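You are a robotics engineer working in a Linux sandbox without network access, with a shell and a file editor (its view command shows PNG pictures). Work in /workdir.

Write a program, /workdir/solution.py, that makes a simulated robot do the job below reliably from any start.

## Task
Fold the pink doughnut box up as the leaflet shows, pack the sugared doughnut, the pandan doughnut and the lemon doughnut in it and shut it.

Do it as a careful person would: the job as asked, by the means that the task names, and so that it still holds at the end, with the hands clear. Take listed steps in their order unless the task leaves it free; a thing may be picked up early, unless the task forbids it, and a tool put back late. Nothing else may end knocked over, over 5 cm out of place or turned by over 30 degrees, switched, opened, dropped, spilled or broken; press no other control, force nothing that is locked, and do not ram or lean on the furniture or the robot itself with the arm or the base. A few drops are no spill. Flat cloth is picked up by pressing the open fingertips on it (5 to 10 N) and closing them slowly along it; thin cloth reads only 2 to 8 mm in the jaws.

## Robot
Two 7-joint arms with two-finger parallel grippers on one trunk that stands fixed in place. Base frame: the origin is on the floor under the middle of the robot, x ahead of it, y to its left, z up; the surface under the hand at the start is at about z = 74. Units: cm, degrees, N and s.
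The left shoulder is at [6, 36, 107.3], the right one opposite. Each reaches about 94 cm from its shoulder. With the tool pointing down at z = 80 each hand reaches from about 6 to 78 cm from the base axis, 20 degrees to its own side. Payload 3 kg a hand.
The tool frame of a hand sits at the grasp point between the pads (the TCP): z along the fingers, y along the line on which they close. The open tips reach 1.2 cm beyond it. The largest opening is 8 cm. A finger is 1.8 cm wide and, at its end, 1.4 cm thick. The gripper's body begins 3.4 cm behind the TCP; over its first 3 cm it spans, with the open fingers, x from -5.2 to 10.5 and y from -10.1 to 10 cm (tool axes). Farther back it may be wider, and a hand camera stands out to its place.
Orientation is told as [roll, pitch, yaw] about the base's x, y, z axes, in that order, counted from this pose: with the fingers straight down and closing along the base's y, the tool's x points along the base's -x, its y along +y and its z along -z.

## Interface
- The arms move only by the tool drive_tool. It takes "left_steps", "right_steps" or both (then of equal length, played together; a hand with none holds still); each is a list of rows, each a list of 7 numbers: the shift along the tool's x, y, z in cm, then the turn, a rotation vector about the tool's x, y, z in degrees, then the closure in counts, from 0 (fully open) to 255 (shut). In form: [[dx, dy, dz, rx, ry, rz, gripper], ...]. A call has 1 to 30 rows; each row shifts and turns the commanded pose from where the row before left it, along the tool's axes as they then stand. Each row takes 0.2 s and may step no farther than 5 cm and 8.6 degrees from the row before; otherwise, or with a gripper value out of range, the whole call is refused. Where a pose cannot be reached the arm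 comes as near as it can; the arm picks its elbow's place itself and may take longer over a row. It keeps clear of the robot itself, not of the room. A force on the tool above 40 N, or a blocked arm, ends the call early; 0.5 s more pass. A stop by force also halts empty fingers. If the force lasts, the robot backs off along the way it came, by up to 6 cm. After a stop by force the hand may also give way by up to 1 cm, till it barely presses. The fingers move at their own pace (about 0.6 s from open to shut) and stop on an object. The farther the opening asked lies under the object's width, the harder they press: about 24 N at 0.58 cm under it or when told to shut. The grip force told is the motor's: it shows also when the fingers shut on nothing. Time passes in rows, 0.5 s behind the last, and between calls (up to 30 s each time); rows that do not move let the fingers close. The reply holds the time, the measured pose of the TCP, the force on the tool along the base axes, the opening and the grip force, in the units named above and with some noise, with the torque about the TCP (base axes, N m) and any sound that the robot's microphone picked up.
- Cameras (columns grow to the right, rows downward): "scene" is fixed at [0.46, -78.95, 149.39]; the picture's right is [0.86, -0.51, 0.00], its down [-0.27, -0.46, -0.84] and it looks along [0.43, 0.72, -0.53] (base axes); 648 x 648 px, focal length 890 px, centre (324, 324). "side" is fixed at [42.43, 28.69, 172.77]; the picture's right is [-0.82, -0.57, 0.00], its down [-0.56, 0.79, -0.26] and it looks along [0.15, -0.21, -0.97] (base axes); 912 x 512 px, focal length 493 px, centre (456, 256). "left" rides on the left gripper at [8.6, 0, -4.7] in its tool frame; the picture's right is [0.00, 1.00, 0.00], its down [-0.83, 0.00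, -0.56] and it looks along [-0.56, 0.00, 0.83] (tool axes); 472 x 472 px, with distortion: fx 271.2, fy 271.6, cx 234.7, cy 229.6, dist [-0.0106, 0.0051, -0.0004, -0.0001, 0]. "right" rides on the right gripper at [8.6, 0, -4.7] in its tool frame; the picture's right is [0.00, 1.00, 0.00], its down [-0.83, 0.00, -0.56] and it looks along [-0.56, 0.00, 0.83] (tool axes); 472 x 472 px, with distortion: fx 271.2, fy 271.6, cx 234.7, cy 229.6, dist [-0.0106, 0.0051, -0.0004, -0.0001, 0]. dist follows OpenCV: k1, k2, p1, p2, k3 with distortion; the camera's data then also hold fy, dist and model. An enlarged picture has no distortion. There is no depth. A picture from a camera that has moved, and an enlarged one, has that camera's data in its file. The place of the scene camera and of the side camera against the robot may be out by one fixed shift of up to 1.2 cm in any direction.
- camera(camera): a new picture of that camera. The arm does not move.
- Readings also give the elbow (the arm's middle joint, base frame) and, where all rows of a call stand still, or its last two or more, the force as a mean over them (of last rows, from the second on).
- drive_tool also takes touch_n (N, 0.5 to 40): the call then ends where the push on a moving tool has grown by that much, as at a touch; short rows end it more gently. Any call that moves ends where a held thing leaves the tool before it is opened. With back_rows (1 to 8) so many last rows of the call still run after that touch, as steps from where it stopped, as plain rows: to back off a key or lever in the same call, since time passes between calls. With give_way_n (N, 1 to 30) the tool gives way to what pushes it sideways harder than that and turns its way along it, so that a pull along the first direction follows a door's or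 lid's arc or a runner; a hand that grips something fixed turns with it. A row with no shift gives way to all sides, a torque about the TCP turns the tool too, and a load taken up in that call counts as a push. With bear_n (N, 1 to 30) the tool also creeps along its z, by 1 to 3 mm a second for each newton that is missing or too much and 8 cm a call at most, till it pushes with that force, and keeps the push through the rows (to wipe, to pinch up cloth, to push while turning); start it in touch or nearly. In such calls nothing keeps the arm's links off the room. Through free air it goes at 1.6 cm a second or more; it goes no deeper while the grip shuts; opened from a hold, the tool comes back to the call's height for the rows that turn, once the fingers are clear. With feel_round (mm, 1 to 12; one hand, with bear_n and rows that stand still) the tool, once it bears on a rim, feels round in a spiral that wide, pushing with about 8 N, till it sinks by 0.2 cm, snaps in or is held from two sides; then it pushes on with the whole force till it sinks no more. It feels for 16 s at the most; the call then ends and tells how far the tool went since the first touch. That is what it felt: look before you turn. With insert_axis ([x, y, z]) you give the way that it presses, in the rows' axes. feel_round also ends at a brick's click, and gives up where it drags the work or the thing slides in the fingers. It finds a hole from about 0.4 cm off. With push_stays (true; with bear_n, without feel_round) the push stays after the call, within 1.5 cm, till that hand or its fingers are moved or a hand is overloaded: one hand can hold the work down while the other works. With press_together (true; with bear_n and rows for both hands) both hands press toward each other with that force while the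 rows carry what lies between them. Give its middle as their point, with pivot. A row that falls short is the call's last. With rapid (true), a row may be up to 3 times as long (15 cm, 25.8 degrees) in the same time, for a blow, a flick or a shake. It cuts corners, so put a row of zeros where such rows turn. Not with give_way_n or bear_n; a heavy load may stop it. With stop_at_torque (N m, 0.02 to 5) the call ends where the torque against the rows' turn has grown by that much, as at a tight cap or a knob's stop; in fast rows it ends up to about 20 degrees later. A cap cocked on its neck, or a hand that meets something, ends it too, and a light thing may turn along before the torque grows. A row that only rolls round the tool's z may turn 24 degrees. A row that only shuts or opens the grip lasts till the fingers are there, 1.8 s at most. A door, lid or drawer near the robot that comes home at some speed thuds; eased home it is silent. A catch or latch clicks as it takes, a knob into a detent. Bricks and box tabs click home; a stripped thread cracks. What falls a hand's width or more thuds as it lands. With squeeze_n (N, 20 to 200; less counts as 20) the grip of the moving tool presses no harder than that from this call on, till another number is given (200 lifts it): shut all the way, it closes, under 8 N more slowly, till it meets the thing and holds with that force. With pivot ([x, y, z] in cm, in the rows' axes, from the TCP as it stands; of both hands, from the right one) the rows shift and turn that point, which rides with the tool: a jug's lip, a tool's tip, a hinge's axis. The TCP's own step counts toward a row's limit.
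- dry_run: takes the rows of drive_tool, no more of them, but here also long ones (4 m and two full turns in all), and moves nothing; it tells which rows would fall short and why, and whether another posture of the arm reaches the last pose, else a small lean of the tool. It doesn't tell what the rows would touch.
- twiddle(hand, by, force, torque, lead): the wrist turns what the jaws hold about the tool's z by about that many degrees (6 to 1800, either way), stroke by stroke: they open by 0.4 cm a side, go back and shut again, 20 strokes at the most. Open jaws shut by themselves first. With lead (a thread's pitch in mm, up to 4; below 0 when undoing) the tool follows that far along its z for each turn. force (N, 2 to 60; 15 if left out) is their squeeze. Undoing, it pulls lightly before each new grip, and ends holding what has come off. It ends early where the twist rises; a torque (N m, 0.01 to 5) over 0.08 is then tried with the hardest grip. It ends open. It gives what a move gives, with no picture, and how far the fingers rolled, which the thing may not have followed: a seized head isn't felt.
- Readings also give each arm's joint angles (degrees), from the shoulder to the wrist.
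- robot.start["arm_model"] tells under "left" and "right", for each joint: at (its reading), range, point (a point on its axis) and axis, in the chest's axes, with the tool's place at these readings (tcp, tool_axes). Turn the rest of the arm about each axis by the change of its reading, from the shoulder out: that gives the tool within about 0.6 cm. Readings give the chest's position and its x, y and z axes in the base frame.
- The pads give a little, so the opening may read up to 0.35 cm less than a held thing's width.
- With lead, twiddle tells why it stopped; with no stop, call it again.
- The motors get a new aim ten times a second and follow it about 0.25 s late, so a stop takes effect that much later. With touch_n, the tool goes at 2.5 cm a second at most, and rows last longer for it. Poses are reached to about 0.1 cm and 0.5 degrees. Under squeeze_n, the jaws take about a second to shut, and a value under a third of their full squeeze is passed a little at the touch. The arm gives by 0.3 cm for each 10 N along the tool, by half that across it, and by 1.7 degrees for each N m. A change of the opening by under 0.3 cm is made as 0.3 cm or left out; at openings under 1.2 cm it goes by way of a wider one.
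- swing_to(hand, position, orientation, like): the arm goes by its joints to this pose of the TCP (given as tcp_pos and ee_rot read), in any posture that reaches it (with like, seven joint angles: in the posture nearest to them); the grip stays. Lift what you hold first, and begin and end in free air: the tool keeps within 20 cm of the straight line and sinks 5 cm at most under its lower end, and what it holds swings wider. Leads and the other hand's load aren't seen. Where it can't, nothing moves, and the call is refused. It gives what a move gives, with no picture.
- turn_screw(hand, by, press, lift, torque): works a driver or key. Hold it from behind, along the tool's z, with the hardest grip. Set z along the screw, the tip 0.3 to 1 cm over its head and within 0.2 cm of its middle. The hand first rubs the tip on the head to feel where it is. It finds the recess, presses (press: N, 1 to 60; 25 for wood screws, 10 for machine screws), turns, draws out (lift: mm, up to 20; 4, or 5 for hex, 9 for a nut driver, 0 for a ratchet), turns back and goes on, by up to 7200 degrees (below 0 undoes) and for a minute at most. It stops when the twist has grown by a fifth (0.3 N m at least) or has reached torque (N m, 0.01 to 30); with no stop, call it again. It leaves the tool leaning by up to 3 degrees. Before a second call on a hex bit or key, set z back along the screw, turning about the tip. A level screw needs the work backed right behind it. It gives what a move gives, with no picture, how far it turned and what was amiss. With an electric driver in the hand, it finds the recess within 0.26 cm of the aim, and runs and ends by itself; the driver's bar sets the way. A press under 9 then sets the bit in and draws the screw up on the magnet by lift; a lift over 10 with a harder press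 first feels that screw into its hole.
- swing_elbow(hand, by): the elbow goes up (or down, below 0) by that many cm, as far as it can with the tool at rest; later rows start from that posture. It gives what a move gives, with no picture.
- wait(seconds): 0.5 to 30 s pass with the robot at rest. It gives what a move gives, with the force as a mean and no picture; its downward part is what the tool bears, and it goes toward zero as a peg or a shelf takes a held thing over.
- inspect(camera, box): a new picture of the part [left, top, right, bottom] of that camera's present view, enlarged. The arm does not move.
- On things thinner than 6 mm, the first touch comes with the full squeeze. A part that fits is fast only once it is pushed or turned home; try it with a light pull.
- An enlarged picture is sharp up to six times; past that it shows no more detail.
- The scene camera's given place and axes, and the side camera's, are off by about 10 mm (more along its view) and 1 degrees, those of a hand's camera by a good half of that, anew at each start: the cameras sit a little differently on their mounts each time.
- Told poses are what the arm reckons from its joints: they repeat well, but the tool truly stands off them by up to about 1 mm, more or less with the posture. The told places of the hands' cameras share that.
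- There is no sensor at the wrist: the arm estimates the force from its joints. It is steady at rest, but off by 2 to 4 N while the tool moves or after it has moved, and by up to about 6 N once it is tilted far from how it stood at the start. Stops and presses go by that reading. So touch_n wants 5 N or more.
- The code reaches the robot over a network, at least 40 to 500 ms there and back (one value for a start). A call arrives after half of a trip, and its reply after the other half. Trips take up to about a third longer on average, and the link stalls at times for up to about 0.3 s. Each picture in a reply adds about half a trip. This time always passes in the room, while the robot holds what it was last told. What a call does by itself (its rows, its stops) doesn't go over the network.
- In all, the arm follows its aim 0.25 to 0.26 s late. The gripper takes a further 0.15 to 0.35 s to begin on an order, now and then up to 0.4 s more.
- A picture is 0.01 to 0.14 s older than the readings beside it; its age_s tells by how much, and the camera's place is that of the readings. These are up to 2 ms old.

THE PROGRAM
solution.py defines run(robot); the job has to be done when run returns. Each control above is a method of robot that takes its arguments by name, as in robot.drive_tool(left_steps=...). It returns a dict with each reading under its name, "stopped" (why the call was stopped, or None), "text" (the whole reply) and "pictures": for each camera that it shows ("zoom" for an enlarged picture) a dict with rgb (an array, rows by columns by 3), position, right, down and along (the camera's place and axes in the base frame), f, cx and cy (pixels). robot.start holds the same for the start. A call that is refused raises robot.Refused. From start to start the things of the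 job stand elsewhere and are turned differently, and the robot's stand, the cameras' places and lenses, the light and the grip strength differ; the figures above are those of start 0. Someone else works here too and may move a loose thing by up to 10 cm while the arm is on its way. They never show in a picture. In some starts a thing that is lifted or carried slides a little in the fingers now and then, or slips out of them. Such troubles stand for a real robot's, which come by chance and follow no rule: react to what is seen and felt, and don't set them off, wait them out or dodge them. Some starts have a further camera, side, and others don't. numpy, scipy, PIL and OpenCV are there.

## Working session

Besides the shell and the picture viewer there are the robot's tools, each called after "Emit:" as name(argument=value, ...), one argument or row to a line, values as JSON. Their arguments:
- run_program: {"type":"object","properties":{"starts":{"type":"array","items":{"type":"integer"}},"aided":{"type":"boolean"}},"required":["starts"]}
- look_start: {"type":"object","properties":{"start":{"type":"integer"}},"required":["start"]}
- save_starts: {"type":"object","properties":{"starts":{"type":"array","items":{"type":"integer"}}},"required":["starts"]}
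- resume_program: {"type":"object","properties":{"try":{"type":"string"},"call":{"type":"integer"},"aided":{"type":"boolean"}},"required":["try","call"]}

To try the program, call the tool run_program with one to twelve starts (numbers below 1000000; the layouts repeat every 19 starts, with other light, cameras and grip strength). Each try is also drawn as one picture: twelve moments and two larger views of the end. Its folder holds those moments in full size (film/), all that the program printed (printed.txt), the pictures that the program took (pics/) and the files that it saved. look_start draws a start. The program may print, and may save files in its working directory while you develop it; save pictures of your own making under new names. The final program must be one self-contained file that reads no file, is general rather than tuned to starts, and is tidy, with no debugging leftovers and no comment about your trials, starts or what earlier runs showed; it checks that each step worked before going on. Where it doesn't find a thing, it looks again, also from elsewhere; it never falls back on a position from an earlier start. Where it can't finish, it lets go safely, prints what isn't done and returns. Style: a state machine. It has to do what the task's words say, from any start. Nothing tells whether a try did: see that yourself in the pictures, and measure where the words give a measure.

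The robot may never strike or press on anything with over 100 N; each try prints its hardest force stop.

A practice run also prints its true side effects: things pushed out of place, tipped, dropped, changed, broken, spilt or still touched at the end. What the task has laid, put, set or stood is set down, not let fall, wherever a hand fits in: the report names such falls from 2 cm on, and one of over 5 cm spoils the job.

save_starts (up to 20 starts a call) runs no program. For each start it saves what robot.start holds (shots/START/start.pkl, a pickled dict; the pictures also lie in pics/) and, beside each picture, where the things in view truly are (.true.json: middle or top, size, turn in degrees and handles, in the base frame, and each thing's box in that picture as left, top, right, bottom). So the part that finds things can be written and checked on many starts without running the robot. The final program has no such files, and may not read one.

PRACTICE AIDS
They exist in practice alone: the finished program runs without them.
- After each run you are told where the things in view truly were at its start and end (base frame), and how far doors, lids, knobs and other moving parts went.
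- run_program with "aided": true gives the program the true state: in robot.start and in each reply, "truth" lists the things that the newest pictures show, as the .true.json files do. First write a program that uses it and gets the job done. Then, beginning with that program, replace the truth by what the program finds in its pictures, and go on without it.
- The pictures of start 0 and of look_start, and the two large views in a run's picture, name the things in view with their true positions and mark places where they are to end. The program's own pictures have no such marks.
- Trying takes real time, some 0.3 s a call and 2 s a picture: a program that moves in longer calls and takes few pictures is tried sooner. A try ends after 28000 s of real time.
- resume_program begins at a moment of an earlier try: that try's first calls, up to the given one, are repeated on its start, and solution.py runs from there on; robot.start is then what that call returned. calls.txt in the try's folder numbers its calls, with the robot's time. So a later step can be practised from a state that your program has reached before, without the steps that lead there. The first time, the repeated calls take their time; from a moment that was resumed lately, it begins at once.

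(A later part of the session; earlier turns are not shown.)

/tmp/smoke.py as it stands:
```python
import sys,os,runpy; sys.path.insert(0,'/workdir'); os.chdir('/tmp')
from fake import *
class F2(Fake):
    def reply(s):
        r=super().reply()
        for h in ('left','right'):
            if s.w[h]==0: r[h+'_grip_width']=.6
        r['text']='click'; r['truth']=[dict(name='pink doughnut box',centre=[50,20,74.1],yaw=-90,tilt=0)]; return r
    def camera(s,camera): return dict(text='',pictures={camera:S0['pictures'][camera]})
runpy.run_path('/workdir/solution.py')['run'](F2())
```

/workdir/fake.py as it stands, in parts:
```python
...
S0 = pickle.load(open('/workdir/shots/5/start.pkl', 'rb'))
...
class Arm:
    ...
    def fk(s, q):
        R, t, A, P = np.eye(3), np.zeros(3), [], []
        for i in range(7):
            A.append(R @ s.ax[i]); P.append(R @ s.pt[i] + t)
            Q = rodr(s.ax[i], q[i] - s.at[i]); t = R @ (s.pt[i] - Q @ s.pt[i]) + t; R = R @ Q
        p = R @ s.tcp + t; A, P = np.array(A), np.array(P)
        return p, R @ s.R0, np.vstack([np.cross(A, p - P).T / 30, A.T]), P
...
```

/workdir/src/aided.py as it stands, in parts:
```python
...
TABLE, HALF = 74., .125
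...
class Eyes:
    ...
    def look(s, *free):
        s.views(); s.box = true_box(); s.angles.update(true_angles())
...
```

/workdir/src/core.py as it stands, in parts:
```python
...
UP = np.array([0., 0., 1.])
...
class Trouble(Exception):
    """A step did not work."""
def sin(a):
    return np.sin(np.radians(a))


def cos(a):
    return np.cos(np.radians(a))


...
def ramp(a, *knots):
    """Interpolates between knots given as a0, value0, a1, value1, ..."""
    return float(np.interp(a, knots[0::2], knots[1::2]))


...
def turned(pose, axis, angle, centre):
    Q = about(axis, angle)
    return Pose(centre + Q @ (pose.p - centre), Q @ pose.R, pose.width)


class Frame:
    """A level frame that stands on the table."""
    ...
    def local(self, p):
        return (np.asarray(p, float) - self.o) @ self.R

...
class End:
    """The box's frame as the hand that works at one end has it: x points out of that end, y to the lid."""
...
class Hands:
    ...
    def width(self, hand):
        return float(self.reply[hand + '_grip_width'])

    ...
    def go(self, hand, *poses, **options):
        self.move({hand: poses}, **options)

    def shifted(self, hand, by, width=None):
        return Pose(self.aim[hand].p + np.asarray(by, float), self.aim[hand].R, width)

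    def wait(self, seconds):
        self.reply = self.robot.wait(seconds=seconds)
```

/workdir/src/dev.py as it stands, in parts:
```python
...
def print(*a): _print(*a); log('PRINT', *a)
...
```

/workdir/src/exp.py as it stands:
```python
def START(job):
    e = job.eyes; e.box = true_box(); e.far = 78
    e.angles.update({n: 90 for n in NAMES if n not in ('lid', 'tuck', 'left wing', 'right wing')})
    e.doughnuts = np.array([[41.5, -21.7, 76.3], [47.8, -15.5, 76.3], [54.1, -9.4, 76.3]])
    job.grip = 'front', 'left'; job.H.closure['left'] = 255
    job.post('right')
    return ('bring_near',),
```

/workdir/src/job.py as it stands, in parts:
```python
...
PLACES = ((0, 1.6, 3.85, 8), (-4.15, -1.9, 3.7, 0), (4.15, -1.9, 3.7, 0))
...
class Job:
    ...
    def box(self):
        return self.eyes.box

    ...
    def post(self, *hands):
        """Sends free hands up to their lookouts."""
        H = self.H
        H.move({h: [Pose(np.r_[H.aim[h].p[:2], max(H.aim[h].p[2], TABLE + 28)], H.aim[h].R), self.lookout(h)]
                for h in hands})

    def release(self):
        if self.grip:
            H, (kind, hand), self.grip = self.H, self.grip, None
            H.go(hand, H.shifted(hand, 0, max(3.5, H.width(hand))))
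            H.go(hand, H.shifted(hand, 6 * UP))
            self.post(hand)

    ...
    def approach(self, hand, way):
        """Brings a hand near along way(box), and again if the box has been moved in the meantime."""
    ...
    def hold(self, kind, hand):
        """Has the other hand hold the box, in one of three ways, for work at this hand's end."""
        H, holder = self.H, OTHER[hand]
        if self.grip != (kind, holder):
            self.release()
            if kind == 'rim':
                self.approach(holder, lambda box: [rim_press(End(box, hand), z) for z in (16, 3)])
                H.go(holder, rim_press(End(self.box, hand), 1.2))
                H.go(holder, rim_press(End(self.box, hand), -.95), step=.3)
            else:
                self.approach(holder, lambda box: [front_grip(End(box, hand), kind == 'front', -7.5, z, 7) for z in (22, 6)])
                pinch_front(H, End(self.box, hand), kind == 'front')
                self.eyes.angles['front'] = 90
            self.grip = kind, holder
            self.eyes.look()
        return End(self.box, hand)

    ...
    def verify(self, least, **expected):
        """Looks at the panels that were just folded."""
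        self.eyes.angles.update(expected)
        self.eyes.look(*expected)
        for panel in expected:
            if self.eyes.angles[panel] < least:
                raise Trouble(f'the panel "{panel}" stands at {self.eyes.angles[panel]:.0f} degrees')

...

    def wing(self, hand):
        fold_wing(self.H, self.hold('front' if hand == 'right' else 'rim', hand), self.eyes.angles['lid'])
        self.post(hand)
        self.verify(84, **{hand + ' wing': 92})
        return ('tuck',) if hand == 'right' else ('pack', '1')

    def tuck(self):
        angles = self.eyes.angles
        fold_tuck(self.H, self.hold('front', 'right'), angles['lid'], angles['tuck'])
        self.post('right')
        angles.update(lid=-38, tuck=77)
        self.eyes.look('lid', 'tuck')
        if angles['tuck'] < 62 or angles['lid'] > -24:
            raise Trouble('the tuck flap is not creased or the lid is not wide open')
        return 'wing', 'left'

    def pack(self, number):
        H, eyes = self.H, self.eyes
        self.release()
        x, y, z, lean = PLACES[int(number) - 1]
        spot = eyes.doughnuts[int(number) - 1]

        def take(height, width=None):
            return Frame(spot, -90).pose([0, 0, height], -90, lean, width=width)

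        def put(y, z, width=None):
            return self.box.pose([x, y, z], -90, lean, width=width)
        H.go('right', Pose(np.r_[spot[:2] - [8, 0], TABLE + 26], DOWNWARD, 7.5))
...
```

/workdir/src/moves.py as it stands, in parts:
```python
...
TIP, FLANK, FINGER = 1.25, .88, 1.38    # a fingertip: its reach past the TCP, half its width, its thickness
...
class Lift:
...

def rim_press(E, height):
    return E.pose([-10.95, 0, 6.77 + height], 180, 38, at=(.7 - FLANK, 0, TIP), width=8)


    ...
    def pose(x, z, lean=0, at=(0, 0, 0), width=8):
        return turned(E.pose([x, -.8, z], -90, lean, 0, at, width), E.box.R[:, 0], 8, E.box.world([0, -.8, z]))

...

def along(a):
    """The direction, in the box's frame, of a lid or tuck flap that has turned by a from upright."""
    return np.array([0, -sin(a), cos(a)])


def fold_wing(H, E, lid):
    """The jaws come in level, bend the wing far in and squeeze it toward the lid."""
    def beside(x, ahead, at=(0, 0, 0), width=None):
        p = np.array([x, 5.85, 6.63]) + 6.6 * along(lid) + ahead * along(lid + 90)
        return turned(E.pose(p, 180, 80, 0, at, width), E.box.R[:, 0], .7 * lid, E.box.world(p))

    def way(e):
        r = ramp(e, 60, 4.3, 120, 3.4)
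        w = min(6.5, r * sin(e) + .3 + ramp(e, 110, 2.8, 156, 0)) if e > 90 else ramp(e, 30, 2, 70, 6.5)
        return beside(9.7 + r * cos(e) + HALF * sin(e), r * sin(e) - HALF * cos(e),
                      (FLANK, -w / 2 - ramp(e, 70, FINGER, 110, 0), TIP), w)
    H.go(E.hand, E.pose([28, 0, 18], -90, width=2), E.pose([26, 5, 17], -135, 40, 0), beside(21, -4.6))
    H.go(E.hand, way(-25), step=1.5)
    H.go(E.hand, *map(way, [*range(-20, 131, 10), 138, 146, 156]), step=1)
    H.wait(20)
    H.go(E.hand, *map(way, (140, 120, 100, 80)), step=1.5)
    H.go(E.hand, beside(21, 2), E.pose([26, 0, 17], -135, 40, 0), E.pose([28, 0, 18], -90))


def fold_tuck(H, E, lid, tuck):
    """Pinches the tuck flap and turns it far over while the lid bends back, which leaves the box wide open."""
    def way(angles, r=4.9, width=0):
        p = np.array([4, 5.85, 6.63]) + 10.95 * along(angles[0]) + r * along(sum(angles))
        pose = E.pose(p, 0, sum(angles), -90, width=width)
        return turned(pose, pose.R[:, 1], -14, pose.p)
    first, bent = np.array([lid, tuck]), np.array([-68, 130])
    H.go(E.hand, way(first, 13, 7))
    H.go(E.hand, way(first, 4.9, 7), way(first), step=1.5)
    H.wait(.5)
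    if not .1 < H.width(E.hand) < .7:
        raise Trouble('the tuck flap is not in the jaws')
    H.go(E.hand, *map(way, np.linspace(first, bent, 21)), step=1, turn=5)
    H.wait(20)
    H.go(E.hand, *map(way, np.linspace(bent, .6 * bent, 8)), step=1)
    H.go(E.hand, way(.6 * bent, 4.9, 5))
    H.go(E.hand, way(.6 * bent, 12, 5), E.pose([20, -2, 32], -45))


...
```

Emit:
resume_program(
  try="049_start5",
  call=152,
  aided=true,
)

```text
start 5: the program ran to its end; ended at 800 s after 90 calls; force stops 0; side effects: none; picture: runs/063_start5/film.png
truly, at the start (base frame, cm): pink doughnut box middle [43.1, 25.9, 74.1], turned -90.0 degrees; sugared doughnut middle [41.5, -21.7, 76.3], turned -46.0 degrees; pink doughnut box inside top [43.5, 25.9, 74.3], turned -90.0 degrees; pandan doughnut middle [47.8, -15.5, 76.3], turned -46.0 degrees; lemon doughnut middle [54.1, -9.4, 76.3], turned -46.0 degrees; pink doughnut box front wall middle [34.2, 25.8, 74.1], turned to 0.0 degrees (shut 90.0, open 0.0); pink doughnut box back wall middle [52.0, 25.9, 74.1], turned to -0.0 degrees (shut 90.0, open 0.0); pink doughnut box left outer wall middle [43.0, 40.0, 74.1], turned to -0.0 degrees (shut 90.0, open 0.0); serving board middle [47.8, -15.5, 74.6], turned -46.0 degrees; pink doughnut box left front ear middle [34.3, 38.8, 74.1], turned to -0.0 degrees (shut 90.0, open 0.0); pink doughnut box left back ear middle [51.8, 38.9, 74.1], turned to 0.0 degrees (shut 90.0, open 0.0); pink doughnut box left wall top middle [43.0, 43.5, 74.1], turned to 0.0 degrees (shut 90.0, open 0.0); pink doughnut box right outer wall middle [43.2, 11.8, 74.1], turned to -0.0 degrees (shut 90.0, open 0.0); pink doughnut box left inner wall middle [43.0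, 47.1, 74.1], turned to 0.0 degrees (shut 90.0, open 0.0); pink doughnut box right front ear middle [34.4, 12.8, 74.1], turned to -0.0 degrees (shut 90.0, open 0.0); pink doughnut box lid middle [60.7, 25.9, 74.1], turned to -0.0 degrees (shut 90.0, open 0.0)
truly, at the end (base frame, cm): pink doughnut box middle [49.6, 20.1, 74.1], turned -88.0 degrees; sugared doughnut middle [41.5, -21.7, 76.3], turned -46.0 degrees; pink doughnut box inside top [50.0, 20.1, 74.3], turned -88.0 degrees; pandan doughnut middle [47.8, -15.5, 76.3], turned -46.0 degrees; lemon doughnut middle [54.1, -9.4, 76.3], turned -46.0 degrees; pink doughnut box left lid wing middle [54.7, 32.4, 86.2], turned to 0.1 degrees (shut 90.0, open 0.0); pink doughnut box tuck flap middle [55.0, 20.3, 94.5], turned to 0.4 degrees (shut 90.0, open 0.0); pink doughnut box right lid wing middle [53.1, 10.7, 86.1], turned to 93.8 degrees (shut 90.0, open 0.0); pink doughnut box left wall top middle [49.2, 30.6, 80.7], turned to 87.8 degrees (shut 90.0, open 0.0); pink doughnut box right wall top middle [50.0, 9.6, 80.7], turned to 82.6 degrees (shut 90.0, open 0.0); pink doughnut box lid middle [55.1, 20.3, 86.1], turned to 0.2 degrees (shut 90.0, open 0.0); pink doughnut box left outer wall middle [49.2, 31.0, 77.4], turned to 89.6 degrees (shut 90.0, open 0.0); pink doughnut box left inner wall middle [49.2, 30.3, 77.5], turned to 91.6 degrees (shut 90.0, open 0.0); pink doughnut box left back ear middle [52.3, 30.7, 77.2], turned to 89.5 degrees (shut 90.0, open 0.0); pink doughnut box right outer wall middle [50.0, 9.3, 77.4], turned to 89.6 degrees (shut 90.0, open 0.0); pink doughnut box left front ear middle [46.1, 30.5, 77.3], turned to 89.5 degrees (shut 90.0, open 0.0)
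truly, parts that move: pink doughnut box front wall turns from 90 (shut) to 0 (open) degrees: 0 at the start, 0 to 90.4 on the way, 90.2 at the end; pink doughnut box back wall turns from 90 (shut) to 0 (open) degrees: -0 at the start, -0 to 90.6 on the way, 90.4 at the end; pink doughnut box left outer wall turns from 90 (shut) to 0 (open) degrees: -0 at the start, -0 to 89.6 on the way, 89.6 at the end; pink doughnut box left front ear turns from 90 (shut) to 0 (open) degrees: -0 at the start, -0 to 89.5 on the way, 89.5 at the end; pink doughnut box left back ear turns from 90 (shut) to 0 (open) degrees: 0 at the start, 0 to 89.5 on the way, 89.5 at the end; pink doughnut box left wall top turns from 90 (shut) to 0 (open) degrees: 0 at the start, 0 to 88 on the way, 87.8 at the end; pink doughnut box right outer wall turns from 90 (shut) to 0 (open) degrees: -0 at the start, -0 to 89.6 on the way, 89.6 at the end; pink doughnut box left inner wall turns from 90 (shut) to 0 (open) degrees: 0 at the start, 0 to 91.6 on the way, 91.6 at the end
tuck: a pose is out of reach
tuck: a pose is out of reach
tuck: a pose is out of reach
tuck: a pose is out of reach
Not done: tuck and all that comes after it.
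```

```bash
cd /workdir; ./lg 250 | sed -n 22,60p
```

```text
34 tuck/fold_tuck t698 R(3.8,5.6,30.3)F(1,-1,0)w7.0J(43,27,2,88,11,56,-53) box(0.0,0.0,0.2)y0 
35 tuck/fold_tuck t700 R(3.8,5.7,27.2)F(1,1,0)w7.0J(43,28,2,90,11,52,-54) box(0.0,0.0,0.2)y0 
   ! 35 right hand out of reach, approached as far as the arm can: row 3 (row 3: the arm would meet the other arm; short by 0.9 cm and 0.0 degrees)
PRINT tuck: a pose is out of reach
36 recover/withdraw t702 L(-5.4,-5.6,4.8)F(-2,-1,1)w3.5J(32,16,-15,150,72,24,-140) box(0.0,0.0,0.1)y-1 
37 recover/withdraw t703 L(-8.1,-5.6,12.0)F(-1,-1,0)w3.5J(31,-0,-21,157,47,27,-122) box(0.0,0.0,0.1)y-1 
38 recover/withdraw t707 L(-8.0,-5.6,29.8)F(-2,1,0)w3.5J(4,-26,8,150,4,56,9) box(0.0,0.0,0.1)y-1 
39 recover/withdraw/post t710 L(-20.9,0.8,34.7)F(-1,-2,1)w8.0J(12,-20,-17,137,-6,63,-91) R(21.0,-0.7,35.1)F(-1,2,-1)w8.0J(40,2,-1,114,-0,65,-51) box(0.0,0.0,0.1)y-1 
42 tuck/hold/approach t714 L(-5.4,-7.6,10.5)F(-2,-1,0)w7.0J(39,1,-22,158,55,24,-125) box(0.0,0.0,0.1)y0 
45 tuck/hold/pinch_front t718 L(-5.5,-5.8,4.8)F(-1,-2,1)w0.3J(36,16,-19,150,73,25,-141) box(0.1,-0.1,0.2)y0 
46 tuck/hold/pinch_front t720 L(-5.5,-5.7,4.8)F(-1,-4,10)w0.3J(36,16,-18,150,73,25,-141) box(-0.0,-0.1,0.1)y0 
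49 tuck/fold_tuck t723 R(4.1,5.7,30.6)F(1,1,1)w7.0J(43,26,2,89,10,56,-52) box(0.0,0.0,0.2)y0 
50 tuck/fold_tuck t726 R(4.0,5.6,26.9)F(1,1,2)w7.0J(43,28,2,92,11,51,-52) box(0.0,0.0,0.2)y0 
   ! 50 right hand out of reach, approached as far as the arm can: row 3 (row 3: the arm would meet the other arm; short by 0.3 cm and 0.0 degrees)
PRINT tuck: a pose is out of reach
51 recover/withdraw t728 R(4.0,5.6,26.9)F(0,0,1)w0.0J(43,28,2,92,11,51,-52) box(0.0,0.0,0.2)y0 
52 recover/withdraw t729 R(6.0,5.6,34.6)F(0,1,-1)w0.0J(42,22,2,89,10,60,-52) box(0.0,0.0,0.2)y0 
53 recover/withdraw t733 R(5.9,5.6,30.0)F(-0,-0,1)w0.0J(56,30,-13,81,7,69,42) box(0.0,0.0,0.2)y0 
54 recover/withdraw t735 L(-5.5,-5.6,4.8)F(-1,-1,1)w3.5J(36,16,-18,150,73,25,-141) box(0.0,0.0,0.1)y0 
55 recover/withdraw t736 L(-8.1,-5.6,12.0)F(-2,-2,-1)w3.5J(35,-1,-25,157,46,27,-121) box(0.0,0.0,0.1)y0 
56 recover/withdraw t740 L(-8.2,-5.6,29.7)F(-2,-0,0)w3.5J(6,-26,6,151,3,56,10) box(0.0,0.0,0.1)y0 
57 recover/withdraw/post t743 L(-21.0,0.4,34.8)F(-1,-1,1)w7.9J(14,-21,-19,137,-7,63,-91) R(21.1,-0.2,35.0)F(-0,-1,-1)w8.0J(45,1,-6,114,0,64,-52) box(0.0,0.0,0.1)y0 
60 tuck/hold/approach t747 L(-5.4,-7.5,10.5)F(-1,-1,1)w6.9J(45,1,-28,159,56,24,-125) box(0.0,0.0,0.1)y0 
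63 tuck/hold/pinch_front t751 L(-5.5,-5.7,4.8)F(-2,-0,-1)w0.3J(42,17,-24,150,75,26,-142) box(0.0,0.0,0.2)y1 
64 tuck/hold/pinch_front t753 L(-5.5,-5.7,4.8)F(-3,-3,9)w0.3J(42,17,-24,150,75,26,-142) box(0.0,0.0,0.1)y1 
67 tuck/fold_tuck t756 R(4.0,5.7,30.6)F(-0,0,-0)w7.0J(47,27,-3,88,13,56,-54) box(0.0,0.0,0.2)y0 
68 tuck/fold_tuck t757 R(4.1,5.8,26.5)F(2,1,1)w7.0J(47,29,-2,91,14,51,-55) box(0.0,0.0,0.2)y0 
   ! 68 right hand out of reach, approached as far as the arm can: row 4 (row 4: the arm would meet the other arm; short by 1.4 cm and 0.0 degrees)
PRINT tuck: a pose is out of reach
69 recover/withdraw t759 R(4.1,5.8,26.6)F(2,1,1)w0.0J(47,28,-2,91,14,51,-55) box(0.0,0.0,0.2)y0 
70 recover/withdraw t761 R(6.0,5.7,34.3)F(0,1,0)w0.0J(45,22,-2,89,13,59,-55) box(0.0,0.0,0.2)y0 
71 recover/withdraw t764 R(6.0,5.8,30.0)F(-1,1,-1)w0.0J(59,31,-18,80,10,70,40) box(0.0,0.0,0.2)y0 
72 recover/withdraw t767 L(-5.6,-5.6,4.8)F(-2,-1,-1)w3.5J(42,17,-24,150,75,27,-142) box(0.0,0.0,0.1)y0 
73 recover/withdraw t768 L(-8.4,-5.6,11.9)F(-2,-3,1)w3.5J(41,-1,-31,158,46,27,-121) box(0.0,0.0,0.1)y0 
74 recover/withdraw t772 L(-8.3,-5.6,29.7)F(-1,-1,0)w3.5J(9,-27,3,151,2,55,11) box(0.0,0.0,0.1)y0 
75 recover/withdraw/post t775 L(-20.9,0.7,34.8)F(-1,-3,1)w8.0J(17,-21,-22,137,-9,63,-90) R(21.0,-0.7,35.0)F(-1,1,-0)w8.0J(49,1,-10,114,0,64,-52) box(0.0,0.0,0.1)y0 
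78 tuck/hold/approach t779 L(-5.6,-7.6,10.5)F(0,-1,1)w7.0J(52,1,-35,159,57,24,-125) box(0.0,0.0,0.1)y0 
81 tuck/hold/pinch_front t783 L(-5.6,-5.7,4.8)F(-2,-2,2)w0.3J(48,17,-30,150,78,28,-143) box(-0.1,0.0,0.2)y0 
82 tuck/hold/pinch_front t785 L(-5.5,-5.7,4.8)F(-2,-3,10)w0.3J(48,17,-30,150,78,28,-143) box(0.0,0.0,0.2)y0 
```

```bash
cd /workdir; cat > /tmp/c2.py <<'EOF'
import sys; sys.path.insert(0,'/workdir')
from fake import *
for f in ('core',): exec(open(f'/workdir/src/{f}.py').read())
np.set_printoptions(precision=1,suppress=True)
def show(box,L,R):
    for h,q in (('left',L),('right',R)):
        a=Arm(h); p,Rr,J,P=a.fk(np.radians(q))
        print(h,'tcp',box.local(p),'z',Rr[:,2]@box.R)
        for i in (3,4,5,6): print('   j',i+1,box.local(P[i]),(J[3:,i])@box.R)
show(Frame([49.6,20.1,74],-88),(32,16,-15,150,72,24,-140),(43,28,2,90,11,52,-54))
print()
show(Frame([50.7,21,74],-85),(13,-21,-12,136,-5,65,-86),(73,24,-18,94,8,62,45))
print(S0['arm_model']['left'])
EOF
python3 /tmp/c2.py
```

```text
left tcp [-5.8 -5.2  4.7] z [ 0.3 -0.  -0.9]
   j 4 [-10.  -28.3  61.5] [-0.9  0.3  0.1]
   j 5 [ -6.5 -10.8  26.5] [-0.  -0.3  1. ]
   j 6 [ -6.5 -10.8  26.5] [-0.6 -0.8 -0.2]
   j 7 [-9.1 -5.2 14.1] [-0.3  0.   0.9]
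right tcp [ 3.9  6.1 28. ] z [-0.2  0.  -1. ]
   j 4 [ 39.8 -29.   57.3] [-0.7 -0.7  0. ]
   j 5 [14.  -1.4 46.6] [-0.6  0.6 -0.5]
   j 6 [14.  -1.4 46.6] [-0.8 -0.6  0.2]
   j 7 [ 6.3  5.8 37.7] [-0.2  0.  -1. ]

left tcp [-15.2   0.2  35.9] z [-0. -0. -1.]
   j 4 [-21.6 -46.3  65.7] [-1.   0.1 -0.1]
   j 5 [-16.5  -8.4  56.7] [-0.1 -0.9  0.4]
   j 6 [-16.5  -8.4  56.7] [-1.   0.2  0. ]
   j 7 [-15.2   0.2  45.9] [0. 0. 1.]
right tcp [-0.5 -8.8 28.5] z [-0.  0. -1.]
   j 4 [ 35.3 -39.6  59. ] [-0.6 -0.8 -0.1]
   j 5 [  6.4 -15.   49. ] [-0.7  0.6 -0.4]
   j 6 [  6.4 -15.   49. ] [-0.7 -0.7 -0. ]
   j 7 [-0.3 -8.9 38.5] [-0.  0. -1.]
{'at': [5.15, -31.89, 5.43, 148.94, 3.04, 62.84, 8.17], 'range': [[-164.0, 164.0], [-99.0, 99.0], [-164.0, 164.0], [6.0, 174.0], [-164.0, 164.0], [-33.0, 179.0], [-209.0, 119.0]], 'point': [[6.0, 36.0, 0.0], [6.0, 36.0, 0.0], [-10.63, 37.5, 26.83], [-3.75, 36.09, 31.17], [33.72, 30.16, 20.99], [33.72, 30.16, 20.99], [42.43, 28.91, 10.3]], 'axis': [[0.0, 0.0, -1.0], [0.0898, 0.996, 0.0], [0.5262, -0.0474, -0.8491], [0.1694, 0.9843, 0.05], [-0.8807, 0.1284, 0.4559], [0.1458, 0.9893, 0.0029], [-0.0011, -0.0028, 1.0]], 'slides': [False, False, False, False, False, False, False], 'tcp': [42.44, 28.94, 0.3], 'tool_axes': [[-1.0, 0.0037, -0.0011], [0.0036, 1.0, 0.0028], [0.0011, 0.0028, -1.0]]}
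```

View /workdir/runs/063_start5/film.png

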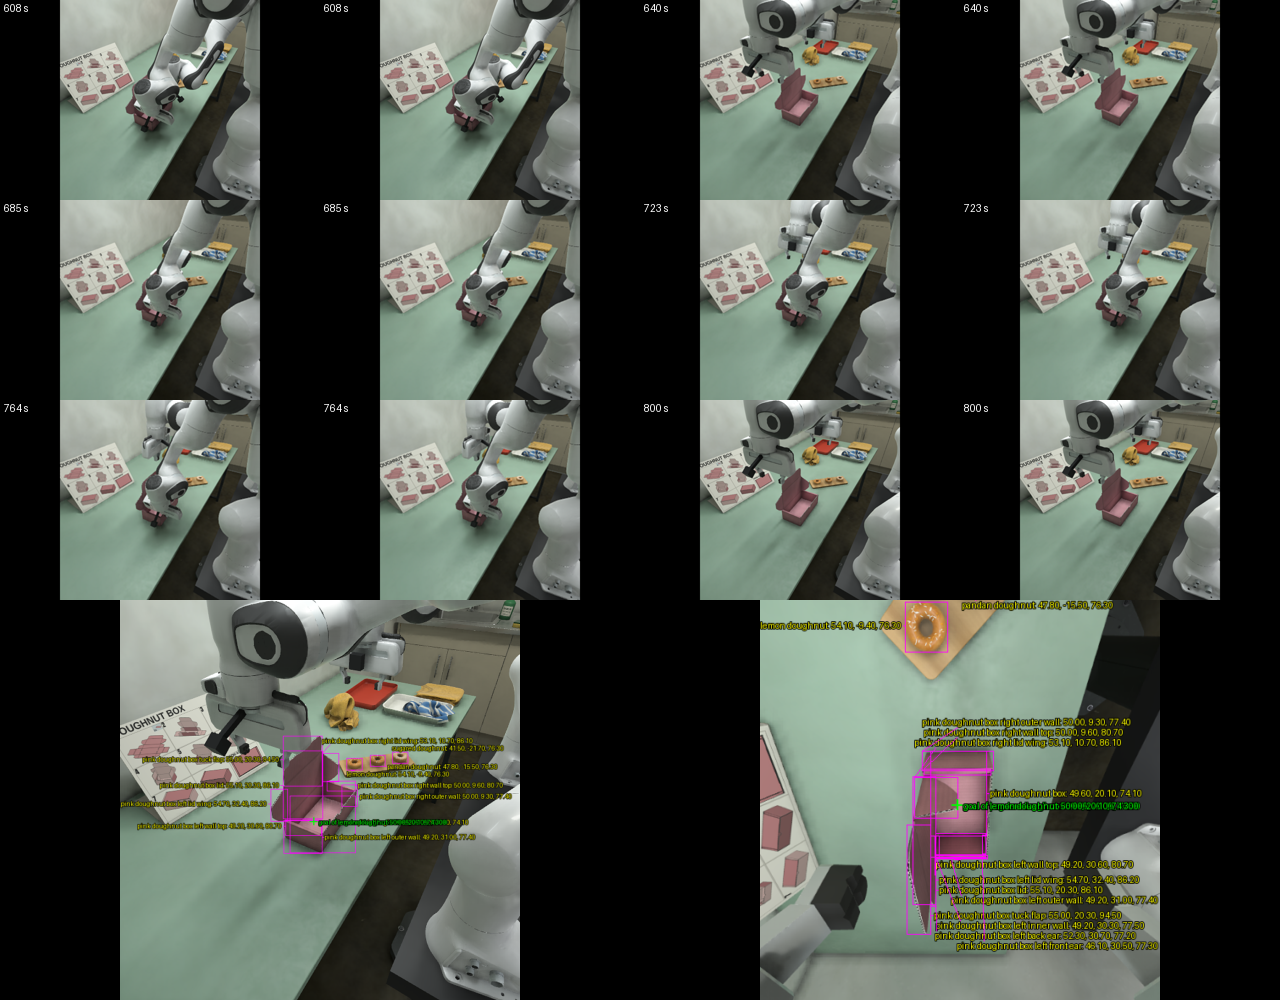

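```bash
cd /workdir && python3 - <<'EOF'
p='src/moves.py'; s=open(p).read()
along=s[s.index('def along(a)'):s.index('def fold_wing')]
old=s[s.index('def along(a)'):s.index('def fold_tuck')]
new='''def fold_wing(H, E):
    """The jaws come in level, bend the wing far in and squeeze it toward the lid."""
    def way(e):
        r = ramp(e, 60, 4.3, 120, 3.4)
        w = min(6.5, r * sin(e) + .3 + ramp(e, 110, 2.8, 156, 0)) if e > 90 else ramp(e, 30, 2, 70, 6.5)
        touch = [9.7 + r * cos(e) + HALF * sin(e), 5.9 - r * sin(e) + HALF * cos(e), 13.2]
        return E.pose(touch, 180, 80, 0, at=(FLANK, -w / 2 - ramp(e, 70, FINGER, 110, 0), TIP), width=w)
    H.go(E.hand, E.pose([28, 0, 18], -90, width=2), E.pose([26, 5, 17], -135, 40, 0), E.pose([21, 10.5, 13.4], 180, 80, 0))
    H.go(E.hand, way(-30), step=1.5)
    H.go(E.hand, *map(way, [*range(-20, 131, 10), 138, 146, 156]), step=1)
    H.wait(20)
    H.go(E.hand, *map(way, (140, 120, 100, 80)), step=1.5)
    H.go(E.hand, E.pose([21, 4, 13.4], 180, 80, 0), E.pose([26, 0, 17], -135, 40, 0), E.pose([28, 0, 18], -90))


'''+along
s=s.replace(old,new).replace('def way(angles, r=4.9','def way(angles, r=4.7').replace('way(first, 4.9, 7)','way(first, 4.7, 7)').replace('way(.6 * bent, 4.9, 5)','way(.6 * bent, 4.7, 5)')
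s=s.replace('''        pose = E.pose(p, 0, sum(angles), -90, width=width)
        return turned(pose, pose.R[:, 1], -14, pose.p)
''','''        return E.pose(p, 0, sum(angles), -90, width=width)
''')
s=s.replace('''def rim_press(E, height):''','''def side_grip(E, y=-3.1, z=0., width=0):
    return E.pose([-10.5, y, 5.2 + z], -90, 30, width=width)


def pinch_side(H, E):
    """The hand of the other end takes the finished side wall there and presses it down."""
    H.go(E.other, side_grip(E, z=1.8, width=4.5), side_grip(E, z=.3, width=4.5), side_grip(E, z=.3), step=1.5)
    H.go(E.other, side_grip(E, z=.3), side_grip(E), step=.2)
    if not .5 < H.width(E.other) < 1.3:
        raise Trouble('the side wall is not in the jaws')


def rim_press(E, height):''')
open(p,'w').write(s)
p='src/job.py'; s=open(p).read()
old=s[s.index('    def wing(self, hand)'):s.index('    def pack(self, number)')]
new='''    def wing(self, hand):
        fold_wing(self.H, self.hold('front' if hand == 'right' else 'side', hand))
        self.post(hand)
        self.verify(84, **{hand + ' wing': 92})
        return ('wing', 'left') if hand == 'right' else ('tuck',)

    def tuck(self):
        angles = self.eyes.angles
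        fold_tuck(self.H, self.hold('side', 'left'), angles['lid'], angles['tuck'])
        self.post('left')
        angles.update(lid=-38, tuck=77)
        self.release()
        self.eyes.look('lid', 'tuck')
        if angles['tuck'] < 62 or angles['lid'] > -24:
            raise Trouble('the tuck flap is not creased or the lid is not wide open')
        return 'pack', '1'

'''
s=s.replace(old,new)
s=s.replace('''        self.release()
        x, y, z, lean = PLACES''','''        x, y, z, lean = PLACES''')
s=s.replace('''            else:
                self.approach(holder, lambda box: [front_grip''','''            elif kind == 'side':
                self.approach(holder, lambda box: [side_grip(End(box, hand), *yz, 4.5) for yz in ((-10, 19), (-6, 5))])
                pinch_side(H, End(self.box, hand))
            else:
                self.approach(holder, lambda box: [front_grip''')
s=s.replace("H.go(hand, H.shifted(hand, 6 * UP))","H.go(hand, H.shifted(hand, 6 * UP - (4 if kind == 'side' else 0) * self.box.R[:, 1]))")
s=s.replace('in one of three ways','in one of four ways')
open(p,'w').write(s)
EOF
sed -i 's/r\[h+._grip_width.\]=.6/r[h+"_grip_width"]=.6/' /tmp/t5.py
./build.sh core.py aided.py moves.py job.py dev.py exp.py && python3 /tmp/smoke.py | tail -5;  python3 /tmp/t5.py "range(19)"
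```

```text
The box is folded, packed and shut.
0 [51. 20.] to ['[38. 13.]', '[45. 20.]']
1 [49.  23.5] to ['[32. 16.]', '[43. 23.]']
2 [50.5 20. ] to ['[33. 12.]', '[45. 20.]']
3 [50. 20.] to ['[33. 12.]', '[44. 20.]']
4 [48.5 20. ] to ['[31. 25.]', '[43. 20.]', '[43. 27.]']
5 [50. 20.] to ['[37. 18.]', '[44. 20.]', '[45. 26.]']
6 [50. 20.] to ['[38. 20.]', '[44. 20.]', '[45. 28.]']
7 [50. 22.] to ['[37. 25.]', '[44. 22.]', '[45. 35.]']
8 [49.5 20. ] to ['[32. 15.]', '[44. 20.]']
9 [50. 20.] to ['[44. 20.]', '[45. 26.]', '[48. 19.]']
10 [50. 20.] to ['[43. 18.]', '[44. 20.]', '[45. 25.]']
11 [50. 26.] to ['[41. 28.]', '[44. 26.]', '[45. 37.]'] | tuck/fold_tuck L:r43 SHORT5.8 j6m0 jump43 | tuck/post L:r44 SHORT10.5 j6m0 | shut/shut_lid L:r55 SHORT10.2 j6m0 | shut/post L:r42 SHORT10.5 j6m0
12 [49.5 23. ] to ['[32. 20.]', '[44. 23.]']
13 [50.5 20. ] to ['[33. 12.]', '[45. 20.]'] | pack R:r58 SHORT15.0 j1m0 | shut/post R:r59 SHORT8.0 j1m0
14 [51. 23.] to ['[37. 12.]', '[45. 23.]'] | tuck/fold_tuck L:r44 SHORT4.3 j6m0 jump33
15 [51. 20.] to ['[37. 12.]', '[45. 20.]']
16 [50. 20.] to ['[33. 25.]', '[44. 20.]', '[44. 28.]']
17 [51. 20.] to ['[38. 16.]', '[45. 20.]'] | side_wall/roll_flap R:r56 SHORT5.6 j1m0 | side_wall/roll_flap/clamp R:r56 SHORT6.8 j1m0 | pack R:r58 SHORT14.6 j1m0 | shut/post R:r59 SHORT8.3 j1m0
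18 [50. 20.] to ['[38. 22.]', '[44. 20.]', '[45. 31.]']
```

Emit:
resume_program(
  try="049_start5",
  call=152,
  aided=true,
)

```text
start 5: the program ran to its end; ended at 1012 s after 162 calls; force stops 0; side effects: none; picture: runs/064_start5/film.png
truly, at the start (base frame, cm): pink doughnut box middle [43.1, 25.9, 74.1], turned -90.0 degrees; sugared doughnut middle [41.5, -21.7, 76.3], turned -46.0 degrees; pink doughnut box inside top [43.5, 25.9, 74.3], turned -90.0 degrees; pandan doughnut middle [47.8, -15.5, 76.3], turned -46.0 degrees; lemon doughnut middle [54.1, -9.4, 76.3], turned -46.0 degrees; pink doughnut box front wall middle [34.2, 25.8, 74.1], turned to 0.0 degrees (shut 90.0, open 0.0); pink doughnut box back wall middle [52.0, 25.9, 74.1], turned to -0.0 degrees (shut 90.0, open 0.0); pink doughnut box left outer wall middle [43.0, 40.0, 74.1], turned to -0.0 degrees (shut 90.0, open 0.0); serving board middle [47.8, -15.5, 74.6], turned -46.0 degrees; pink doughnut box left front ear middle [34.3, 38.8, 74.1], turned to -0.0 degrees (shut 90.0, open 0.0); pink doughnut box left back ear middle [51.8, 38.9, 74.1], turned to 0.0 degrees (shut 90.0, open 0.0); pink doughnut box left wall top middle [43.0, 43.5, 74.1], turned to 0.0 degrees (shut 90.0, open 0.0); pink doughnut box right outer wall middle [43.2, 11.8, 74.1], turned to -0.0 degrees (shut 90.0, open 0.0); pink doughnut box left inner wall middle [43.0, 47.1, 74.1], turned to 0.0 degrees (shut 90.0, open 0.0); pink doughnut box right front ear middle [34.4, 12.8, 74.1], turned to -0.0 degrees (shut 90.0, open 0.0); pink doughnut box lid middle [60.7, 25.9, 74.1], turned to -0.0 degrees (shut 90.0, open 0.0)
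truly, at the end (base frame, cm): pink doughnut box middle [49.5, 20.3, 74.1], turned -89.0 degrees; sugared doughnut middle [51.0, 20.3, 75.4], turned -44.0 degrees; pandan doughnut middle [47.3, 24.4, 75.4], turned -43.0 degrees; lemon doughnut middle [47.6, 16.1, 75.4], turned -44.0 degrees; pink doughnut box left wall top middle [49.3, 30.8, 80.7], turned to 87.7 degrees (shut 90.0, open 0.0); pink doughnut box right wall top middle [49.7, 9.8, 80.7], turned to 82.9 degrees (shut 90.0, open 0.0); pink doughnut box left lid wing middle [49.4, 29.9, 78.0], turned to 92.1 degrees (shut 90.0, open 0.0); pink doughnut box left outer wall middle [49.3, 31.1, 77.4], turned to 89.6 degrees (shut 90.0, open 0.0); pink doughnut box right lid wing middle [49.8, 10.7, 78.0], turned to 93.6 degrees (shut 90.0, open 0.0); pink doughnut box right outer wall middle [49.7, 9.4, 77.4], turned to 89.6 degrees (shut 90.0, open 0.0); pink doughnut box left inner wall middle [49.3, 30.4, 77.5], turned to 91.7 degrees (shut 90.0, open 0.0); pink doughnut box right inner wall middle [49.7, 10.1, 77.5], turned to 96.4 degrees (shut 90.0, open 0.0); pink doughnut box lid middle [49.5, 20.3, 80.4], turned to 91.1 degrees (shut 90.0, open 0.0); serving board middle [47.8, -15.5, 74.6], turned -46.0 degrees; pink doughnut box back wall middle [55.1, 20.4, 77.4], turned to 91.2 degrees (shut 90.0, open 0.0); pink doughnut box front wall middle [43.8, 20.2, 77.4], turned to 89.2 degrees (shut 90.0, open 0.0)
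truly, parts that move: pink doughnut box front wall turns from 90 (shut) to 0 (open) degrees: 0 at the start, 0 to 90.3 on the way, 89.2 at the end; pink doughnut box back wall turns from 90 (shut) to 0 (open) degrees: -0 at the start, -0 to 91.2 on the way, 91.2 at the end; pink doughnut box left outer wall turns from 90 (shut) to 0 (open) degrees: -0 at the start, -0 to 89.6 on the way, 89.6 at the end; pink doughnut box left front ear turns from 90 (shut) to 0 (open) degrees: -0 at the start, -0 to 89.5 on the way, 89.5 at the end; pink doughnut box left back ear turns from 90 (shut) to 0 (open) degrees: 0 at the start, 0 to 89.5 on the way, 89.5 at the end; pink doughnut box left wall top turns from 90 (shut) to 0 (open) degrees: 0 at the start, 0 to 88 on the way, 87.7 at the end; pink doughnut box right outer wall turns from 90 (shut) to 0 (open) degrees: -0 at the start, -0 to 90.4 on the way, 89.6 at the end; pink doughnut box left inner wall turns from 90 (shut) to 0 (open) degrees: 0 at the start, 0 to 91.7 on the way, 91.7 at the end
The box is folded, packed and shut.
```

```bash
cd /workdir; ./lg 230 | grep -v grip_doughnut | sed -n '22,200p' | grep -v "^[0-9]* pack t"; ./lg 230 | grep "pack t" | tail -8
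```

```text
34 wing/hold/release t698 L(-5.5,-5.7,4.8)F(-2,-2,1)w3.5J(31,16,-14,150,71,24,-140) box(-0.0,-0.1,0.1)y0 
35 wing/hold/release t699 L(-5.4,-5.9,10.5)F(-1,-1,0)w3.5J(32,3,-17,155,53,26,-124) box(-0.0,-0.1,0.1)y0 
36 wing/hold/release t702 L(-20.9,-0.1,34.8)F(-2,-2,-1)w8.0J(11,-20,-16,137,-6,63,-91) box(-0.0,-0.1,0.1)y0 
37 wing/hold/approach t706 R(10.5,-6.0,10.0)F(-1,0,1)w4.5J(47,26,4,123,-68,27,111) box(-0.0,-0.1,0.1)y0 
40 wing/hold/pinch_side t710 R(10.5,-3.1,5.3)F(0,0,2)w0.9J(47,34,1,117,-73,24,114) box(0.0,0.0,0.1)y0 
41 wing/hold/pinch_side t711 R(10.5,-3.1,5.3)F(2,-0,7)w0.9J(47,34,1,117,-72,24,114) box(0.0,0.0,0.1)y0 
44 wing/fold_wing t719 L(-20.9,10.3,13.2)F(-3,-1,-3)w2.0J(-18,42,-8,105,66,99,29) box(-0.0,-0.1,0.1)y1 
45 wing/fold_wing t721 L(-14.7,10.4,12.3)F(-3,-1,-3)w2.0J(-15,40,-5,110,70,94,28) box(-0.0,-0.1,0.1)y1 
46 wing/fold_wing t726 L(-8.0,5.1,12.3)F(-5,-3,-3)w1.7J(-10,32,-4,124,75,88,23) box(0.0,0.1,0.2)y0t1 Lwing=154
47 wing/fold_wing t746  box(0.0,0.1,0.2)y0 
48 wing/fold_wing t748 L(-11.8,6.1,12.3)F(-2,-2,-3)w6.5J(-12,34,-6,120,72,91,24) box(0.0,0.0,0.1)y0 Lwing=92
49 wing/fold_wing t753 L(-27.9,-0.1,17.7)F(-2,-1,1)w6.5J(-4,-1,-11,146,-0,35,-15) box(0.0,0.0,0.1)y0 
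50 wing/post t757 L(-20.9,-0.1,34.7)F(-1,-1,0)w8.0J(12,-20,-17,137,-6,63,-91) box(-0.1,0.0,0.1)y0 
53 tuck/fold_tuck t760 L(-3.8,6.0,30.2)F(-3,-2,0)w7.0J(20,-4,-7,128,-1,57,-76) box(-0.0,-0.1,0.1)y1 
54 tuck/fold_tuck t763 L(-3.9,5.9,21.9)F(-2,-2,2)w0.3J(20,3,-6,133,0,45,-77) box(-0.0,-0.1,0.1)y1 
55 tuck/fold_tuck t765  box(-0.0,-0.1,0.1)y1 
56 tuck/fold_tuck t770 L(-3.9,11.9,12.8)F(-2,-1,4)w0.3J(10,19,4,135,-158,37,77) box(-0.0,-0.1,0.1)y1 lid=-67 tuck=130
57 tuck/fold_tuck t791  box(-0.0,-0.2,0.2)y1 
58 tuck/fold_tuck t794 L(-3.8,10.0,18.3)F(-2,-4,-1)w0.3J(19,12,-15,131,-107,0,23) box(-0.0,-0.2,0.2)y1 lid=-42 tuck=79
59 tuck/fold_tuck t796 L(-3.9,10.0,18.3)F(-2,-2,0)w5.0J(20,12,-15,132,-106,0,22) box(-0.0,-0.2,0.1)y1 lid=-40
60 tuck/fold_tuck t799 L(-19.8,-2.1,31.7)F(-1,-1,1)w5.0J(28,-26,-32,143,-15,60,-38) box(-0.0,-0.2,0.1)y1 
61 tuck/post t801 L(-20.8,-0.1,34.7)F(-2,-3,-0)w8.0J(38,-26,-40,136,-18,65,-82) box(-0.0,-0.2,0.1)y1 
62 tuck/release t803 R(10.5,-3.2,5.2)F(-1,0,-1)w3.5J(47,34,1,117,-72,24,114) box(-0.0,-0.2,0.1)y1 
63 tuck/release t804 R(10.7,-7.1,11.0)F(-1,1,0)w3.5J(48,24,5,125,-67,27,111) box(-0.0,-0.2,0.1)y1 
64 tuck/release/post t808 R(20.8,0.1,34.8)F(-1,0,-1)w8.0J(34,2,5,114,-0,65,-52) box(-0.0,-0.2,0.1)y1 
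139 shut/post t917 R(20.9,-0.4,34.8)F(-2,1,-1)w8.0J(15,2,25,114,-1,64,-50) box(0.0,0.0,0.1)y0 
142 shut/hold/approach t921 R(11.8,-0.0,10.4)F(0,-0,0)w8.0J(9,34,37,121,55,12,-107) box(0.0,0.0,0.1)y0 
145 shut/hold t923 R(11.8,-0.1,8.6)F(1,0,3)w8.0J(9,38,38,120,56,10,-109) box(0.0,0.0,0.1)y0 
146 shut/hold t926 R(11.8,0.1,7.5)F(3,-5,25)w8.0J(7,40,40,120,56,8,-112) box(0.0,0.0,0.1)y0 
149 shut/shut_lid t930 L(3.2,15.7,19.0)F(-1,-1,2)w5.0J(45,28,-31,105,18,57,-84) box(0.0,0.1,0.1)y0 
150 shut/shut_lid t936 L(3.1,2.5,16.8)F(-2,-3,6)w5.0J(55,10,-33,134,11,43,-75) box(0.0,0.1,0.1)y0 lid=23 tuck=106
151 shut/shut_lid t943 L(3.1,-3.1,9.4)F(-2,2,4)w4.8J(51,12,-29,154,-33,1,-33) box(0.0,0.0,0.1)y0 lid=70
152 shut/shut_lid t946 L(3.1,-4.2,8.0)F(-3,0,10)w5.1J(23,13,2,146,4,25,-67) box(0.0,0.0,0.1)y0 lid=91 tuck=88
153 shut/shut_lid t977  box(-0.1,0.0,0.1)y0 
154 shut/shut_lid t979 L(3.1,-4.4,9.1)F(-2,-1,1)w5.0J(23,11,2,147,4,27,-67) box(-0.1,0.0,0.1)y0 
155 shut/shut_lid t981 L(3.2,-4.3,21.7)F(-2,-1,1)w5.0J(22,-7,3,144,3,47,-66) box(-0.1,0.0,0.1)y0 
156 shut/post t984 L(-20.9,0.3,34.7)F(-1,-0,2)w8.0J(9,-20,-15,137,-6,63,-92) box(-0.1,0.0,0.1)y0 
157 shut/release t985 R(11.9,0.2,7.4)F(3,-1,20)w8.0J(8,40,39,119,56,8,-111) box(-0.1,0.0,0.1)y0 
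158 shut/release t986 R(11.9,-0.1,12.4)F(1,-0,-0)w8.0J(8,31,38,122,54,13,-104) box(-0.1,0.0,0.1)y0 
159 shut/release/post t989 R(21.0,-0.4,34.8)F(-2,0,-1)w8.0J(11,1,28,114,-1,64,-50) box(-0.1,0.0,0.1)y0 
160 shut t1010  box(-0.1,0.0,0.1)y0 
PRINT The box is folded, packed and shut.
real seconds 849.4258651733398 cpu 1.91473227
122 pack t889 R(29.6,4.1,7.2)F(0,-0,0)w7.5J(14,27,14,126,-14,29,39) box(-0.1,0.0,0.1)y0 
125 pack t892 R(29.6,4.2,2.9)F(1,0,0)w7.5J(16,33,12,125,-16,24,40) box(-0.1,0.0,0.1)y0 
129 pack t899 R(29.5,4.1,11.1)F(3,1,-3)w5.1J(13,22,16,127,-11,33,37) box(-0.1,0.0,0.1)y0 
130 pack t902 R(4.1,-4.1,11.2)F(2,1,-2)w5.1J(36,36,18,103,-15,44,61) box(-0.1,0.0,0.1)y0 
133 pack t907 R(4.1,-1.9,3.5)F(-0,-1,2)w5.1J(37,47,16,97,-19,39,62) box(0.0,0.0,0.1)y0 
134 pack t909 R(4.1,-1.9,3.5)F(0,-0,1)w5.8J(37,47,16,97,-19,39,62) box(0.0,0.0,0.1)y0 
135 pack t911 R(4.2,-2.0,13.8)F(1,-1,-1)w7.5J(35,35,19,100,-15,48,60) box(0.0,0.0,0.1)y0 
136 pack t912 R(3.9,-6.1,21.8)F(0,1,-0)w8.0J(35,25,22,104,-12,54,61) box(0.0,0.0,0.1)y0 
```

View /workdir/runs/064_start5/film.png

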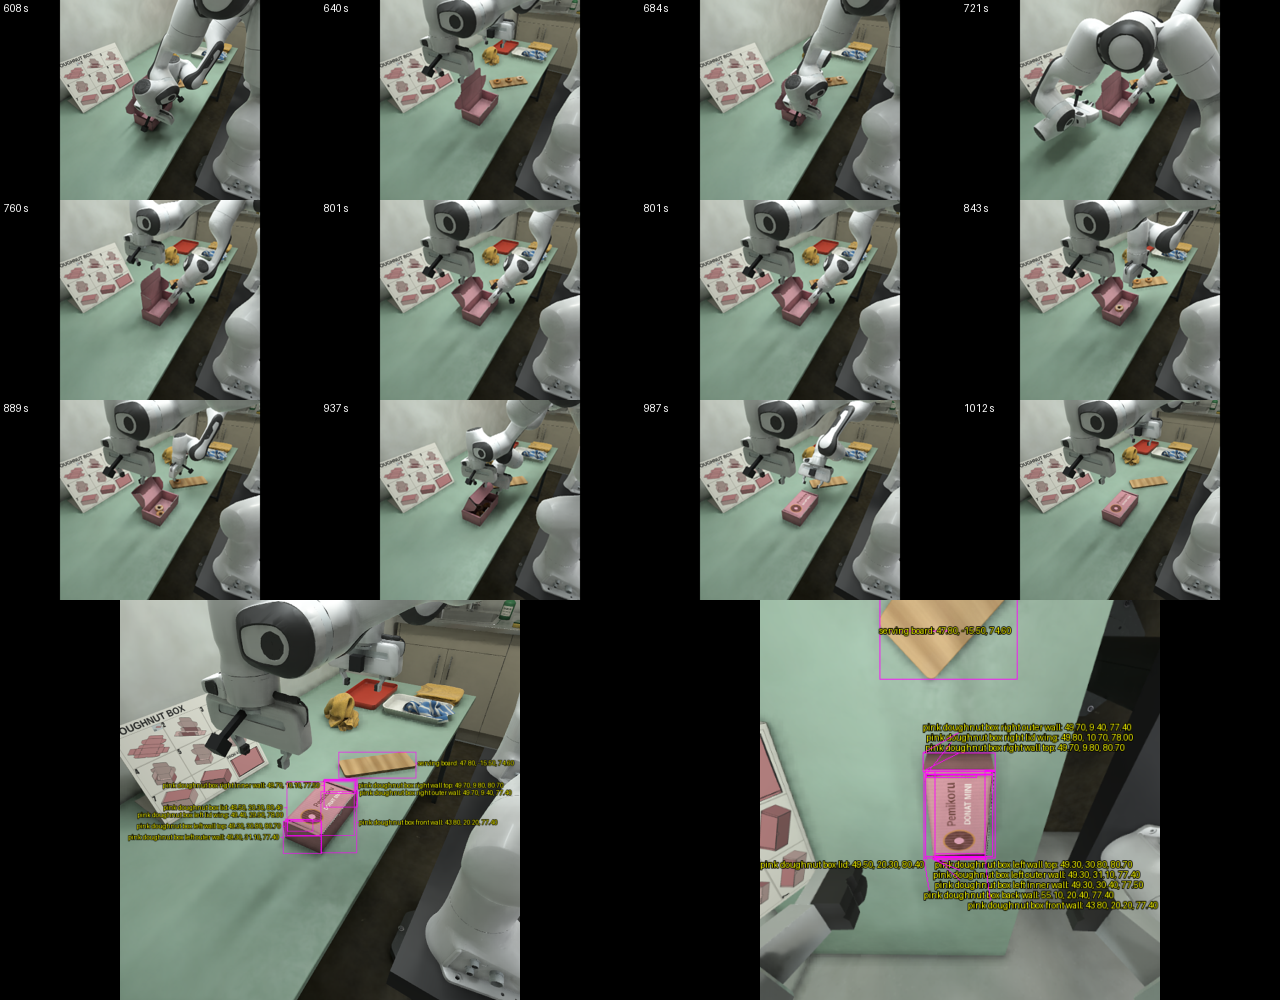

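```bash
cd /workdir; ./build.sh core.py aided.py moves.py job.py dev.py && python3 /tmp/smoke.py | tail -2
```

```text
Traceback (most recent call last):
  File "/tmp/smoke.py", line 10, in <module>
    runpy.run_path('/workdir/solution.py')['run'](F2())
    ~~~~~~~~~~~~~~~~~~~~~~~~~~~~~~~~~~~~~~~~~~~~~^^^^^^
  File "/workdir/solution.py", line 861, in run
    job.run(*START(job)); log('real seconds', time.time() - spy.t0, 'cpu', time.process_time())
    ~~~~~~~^^^^^^^^^^^^^
  File "/workdir/solution.py", line 550, in run
    state = getattr(self, state[0])(*state[1:])
  File "/workdir/solution.py", line 674, in survey
    eyes.study(views + eyes.views())
    ~~~~~~~~~~^^^^^^^^^^^^^^^^^^^^^^
  File "/workdir/solution.py", line 191, in study
    s.doughnuts = np.array([KNOWN[n + ' doughnut']['centre'] for n in ('sugared', 'pandan', 'lemon')])
                            ~~~~~^^^^^^^^^^^^^^^^^
KeyError: 'sugared doughnut'
```

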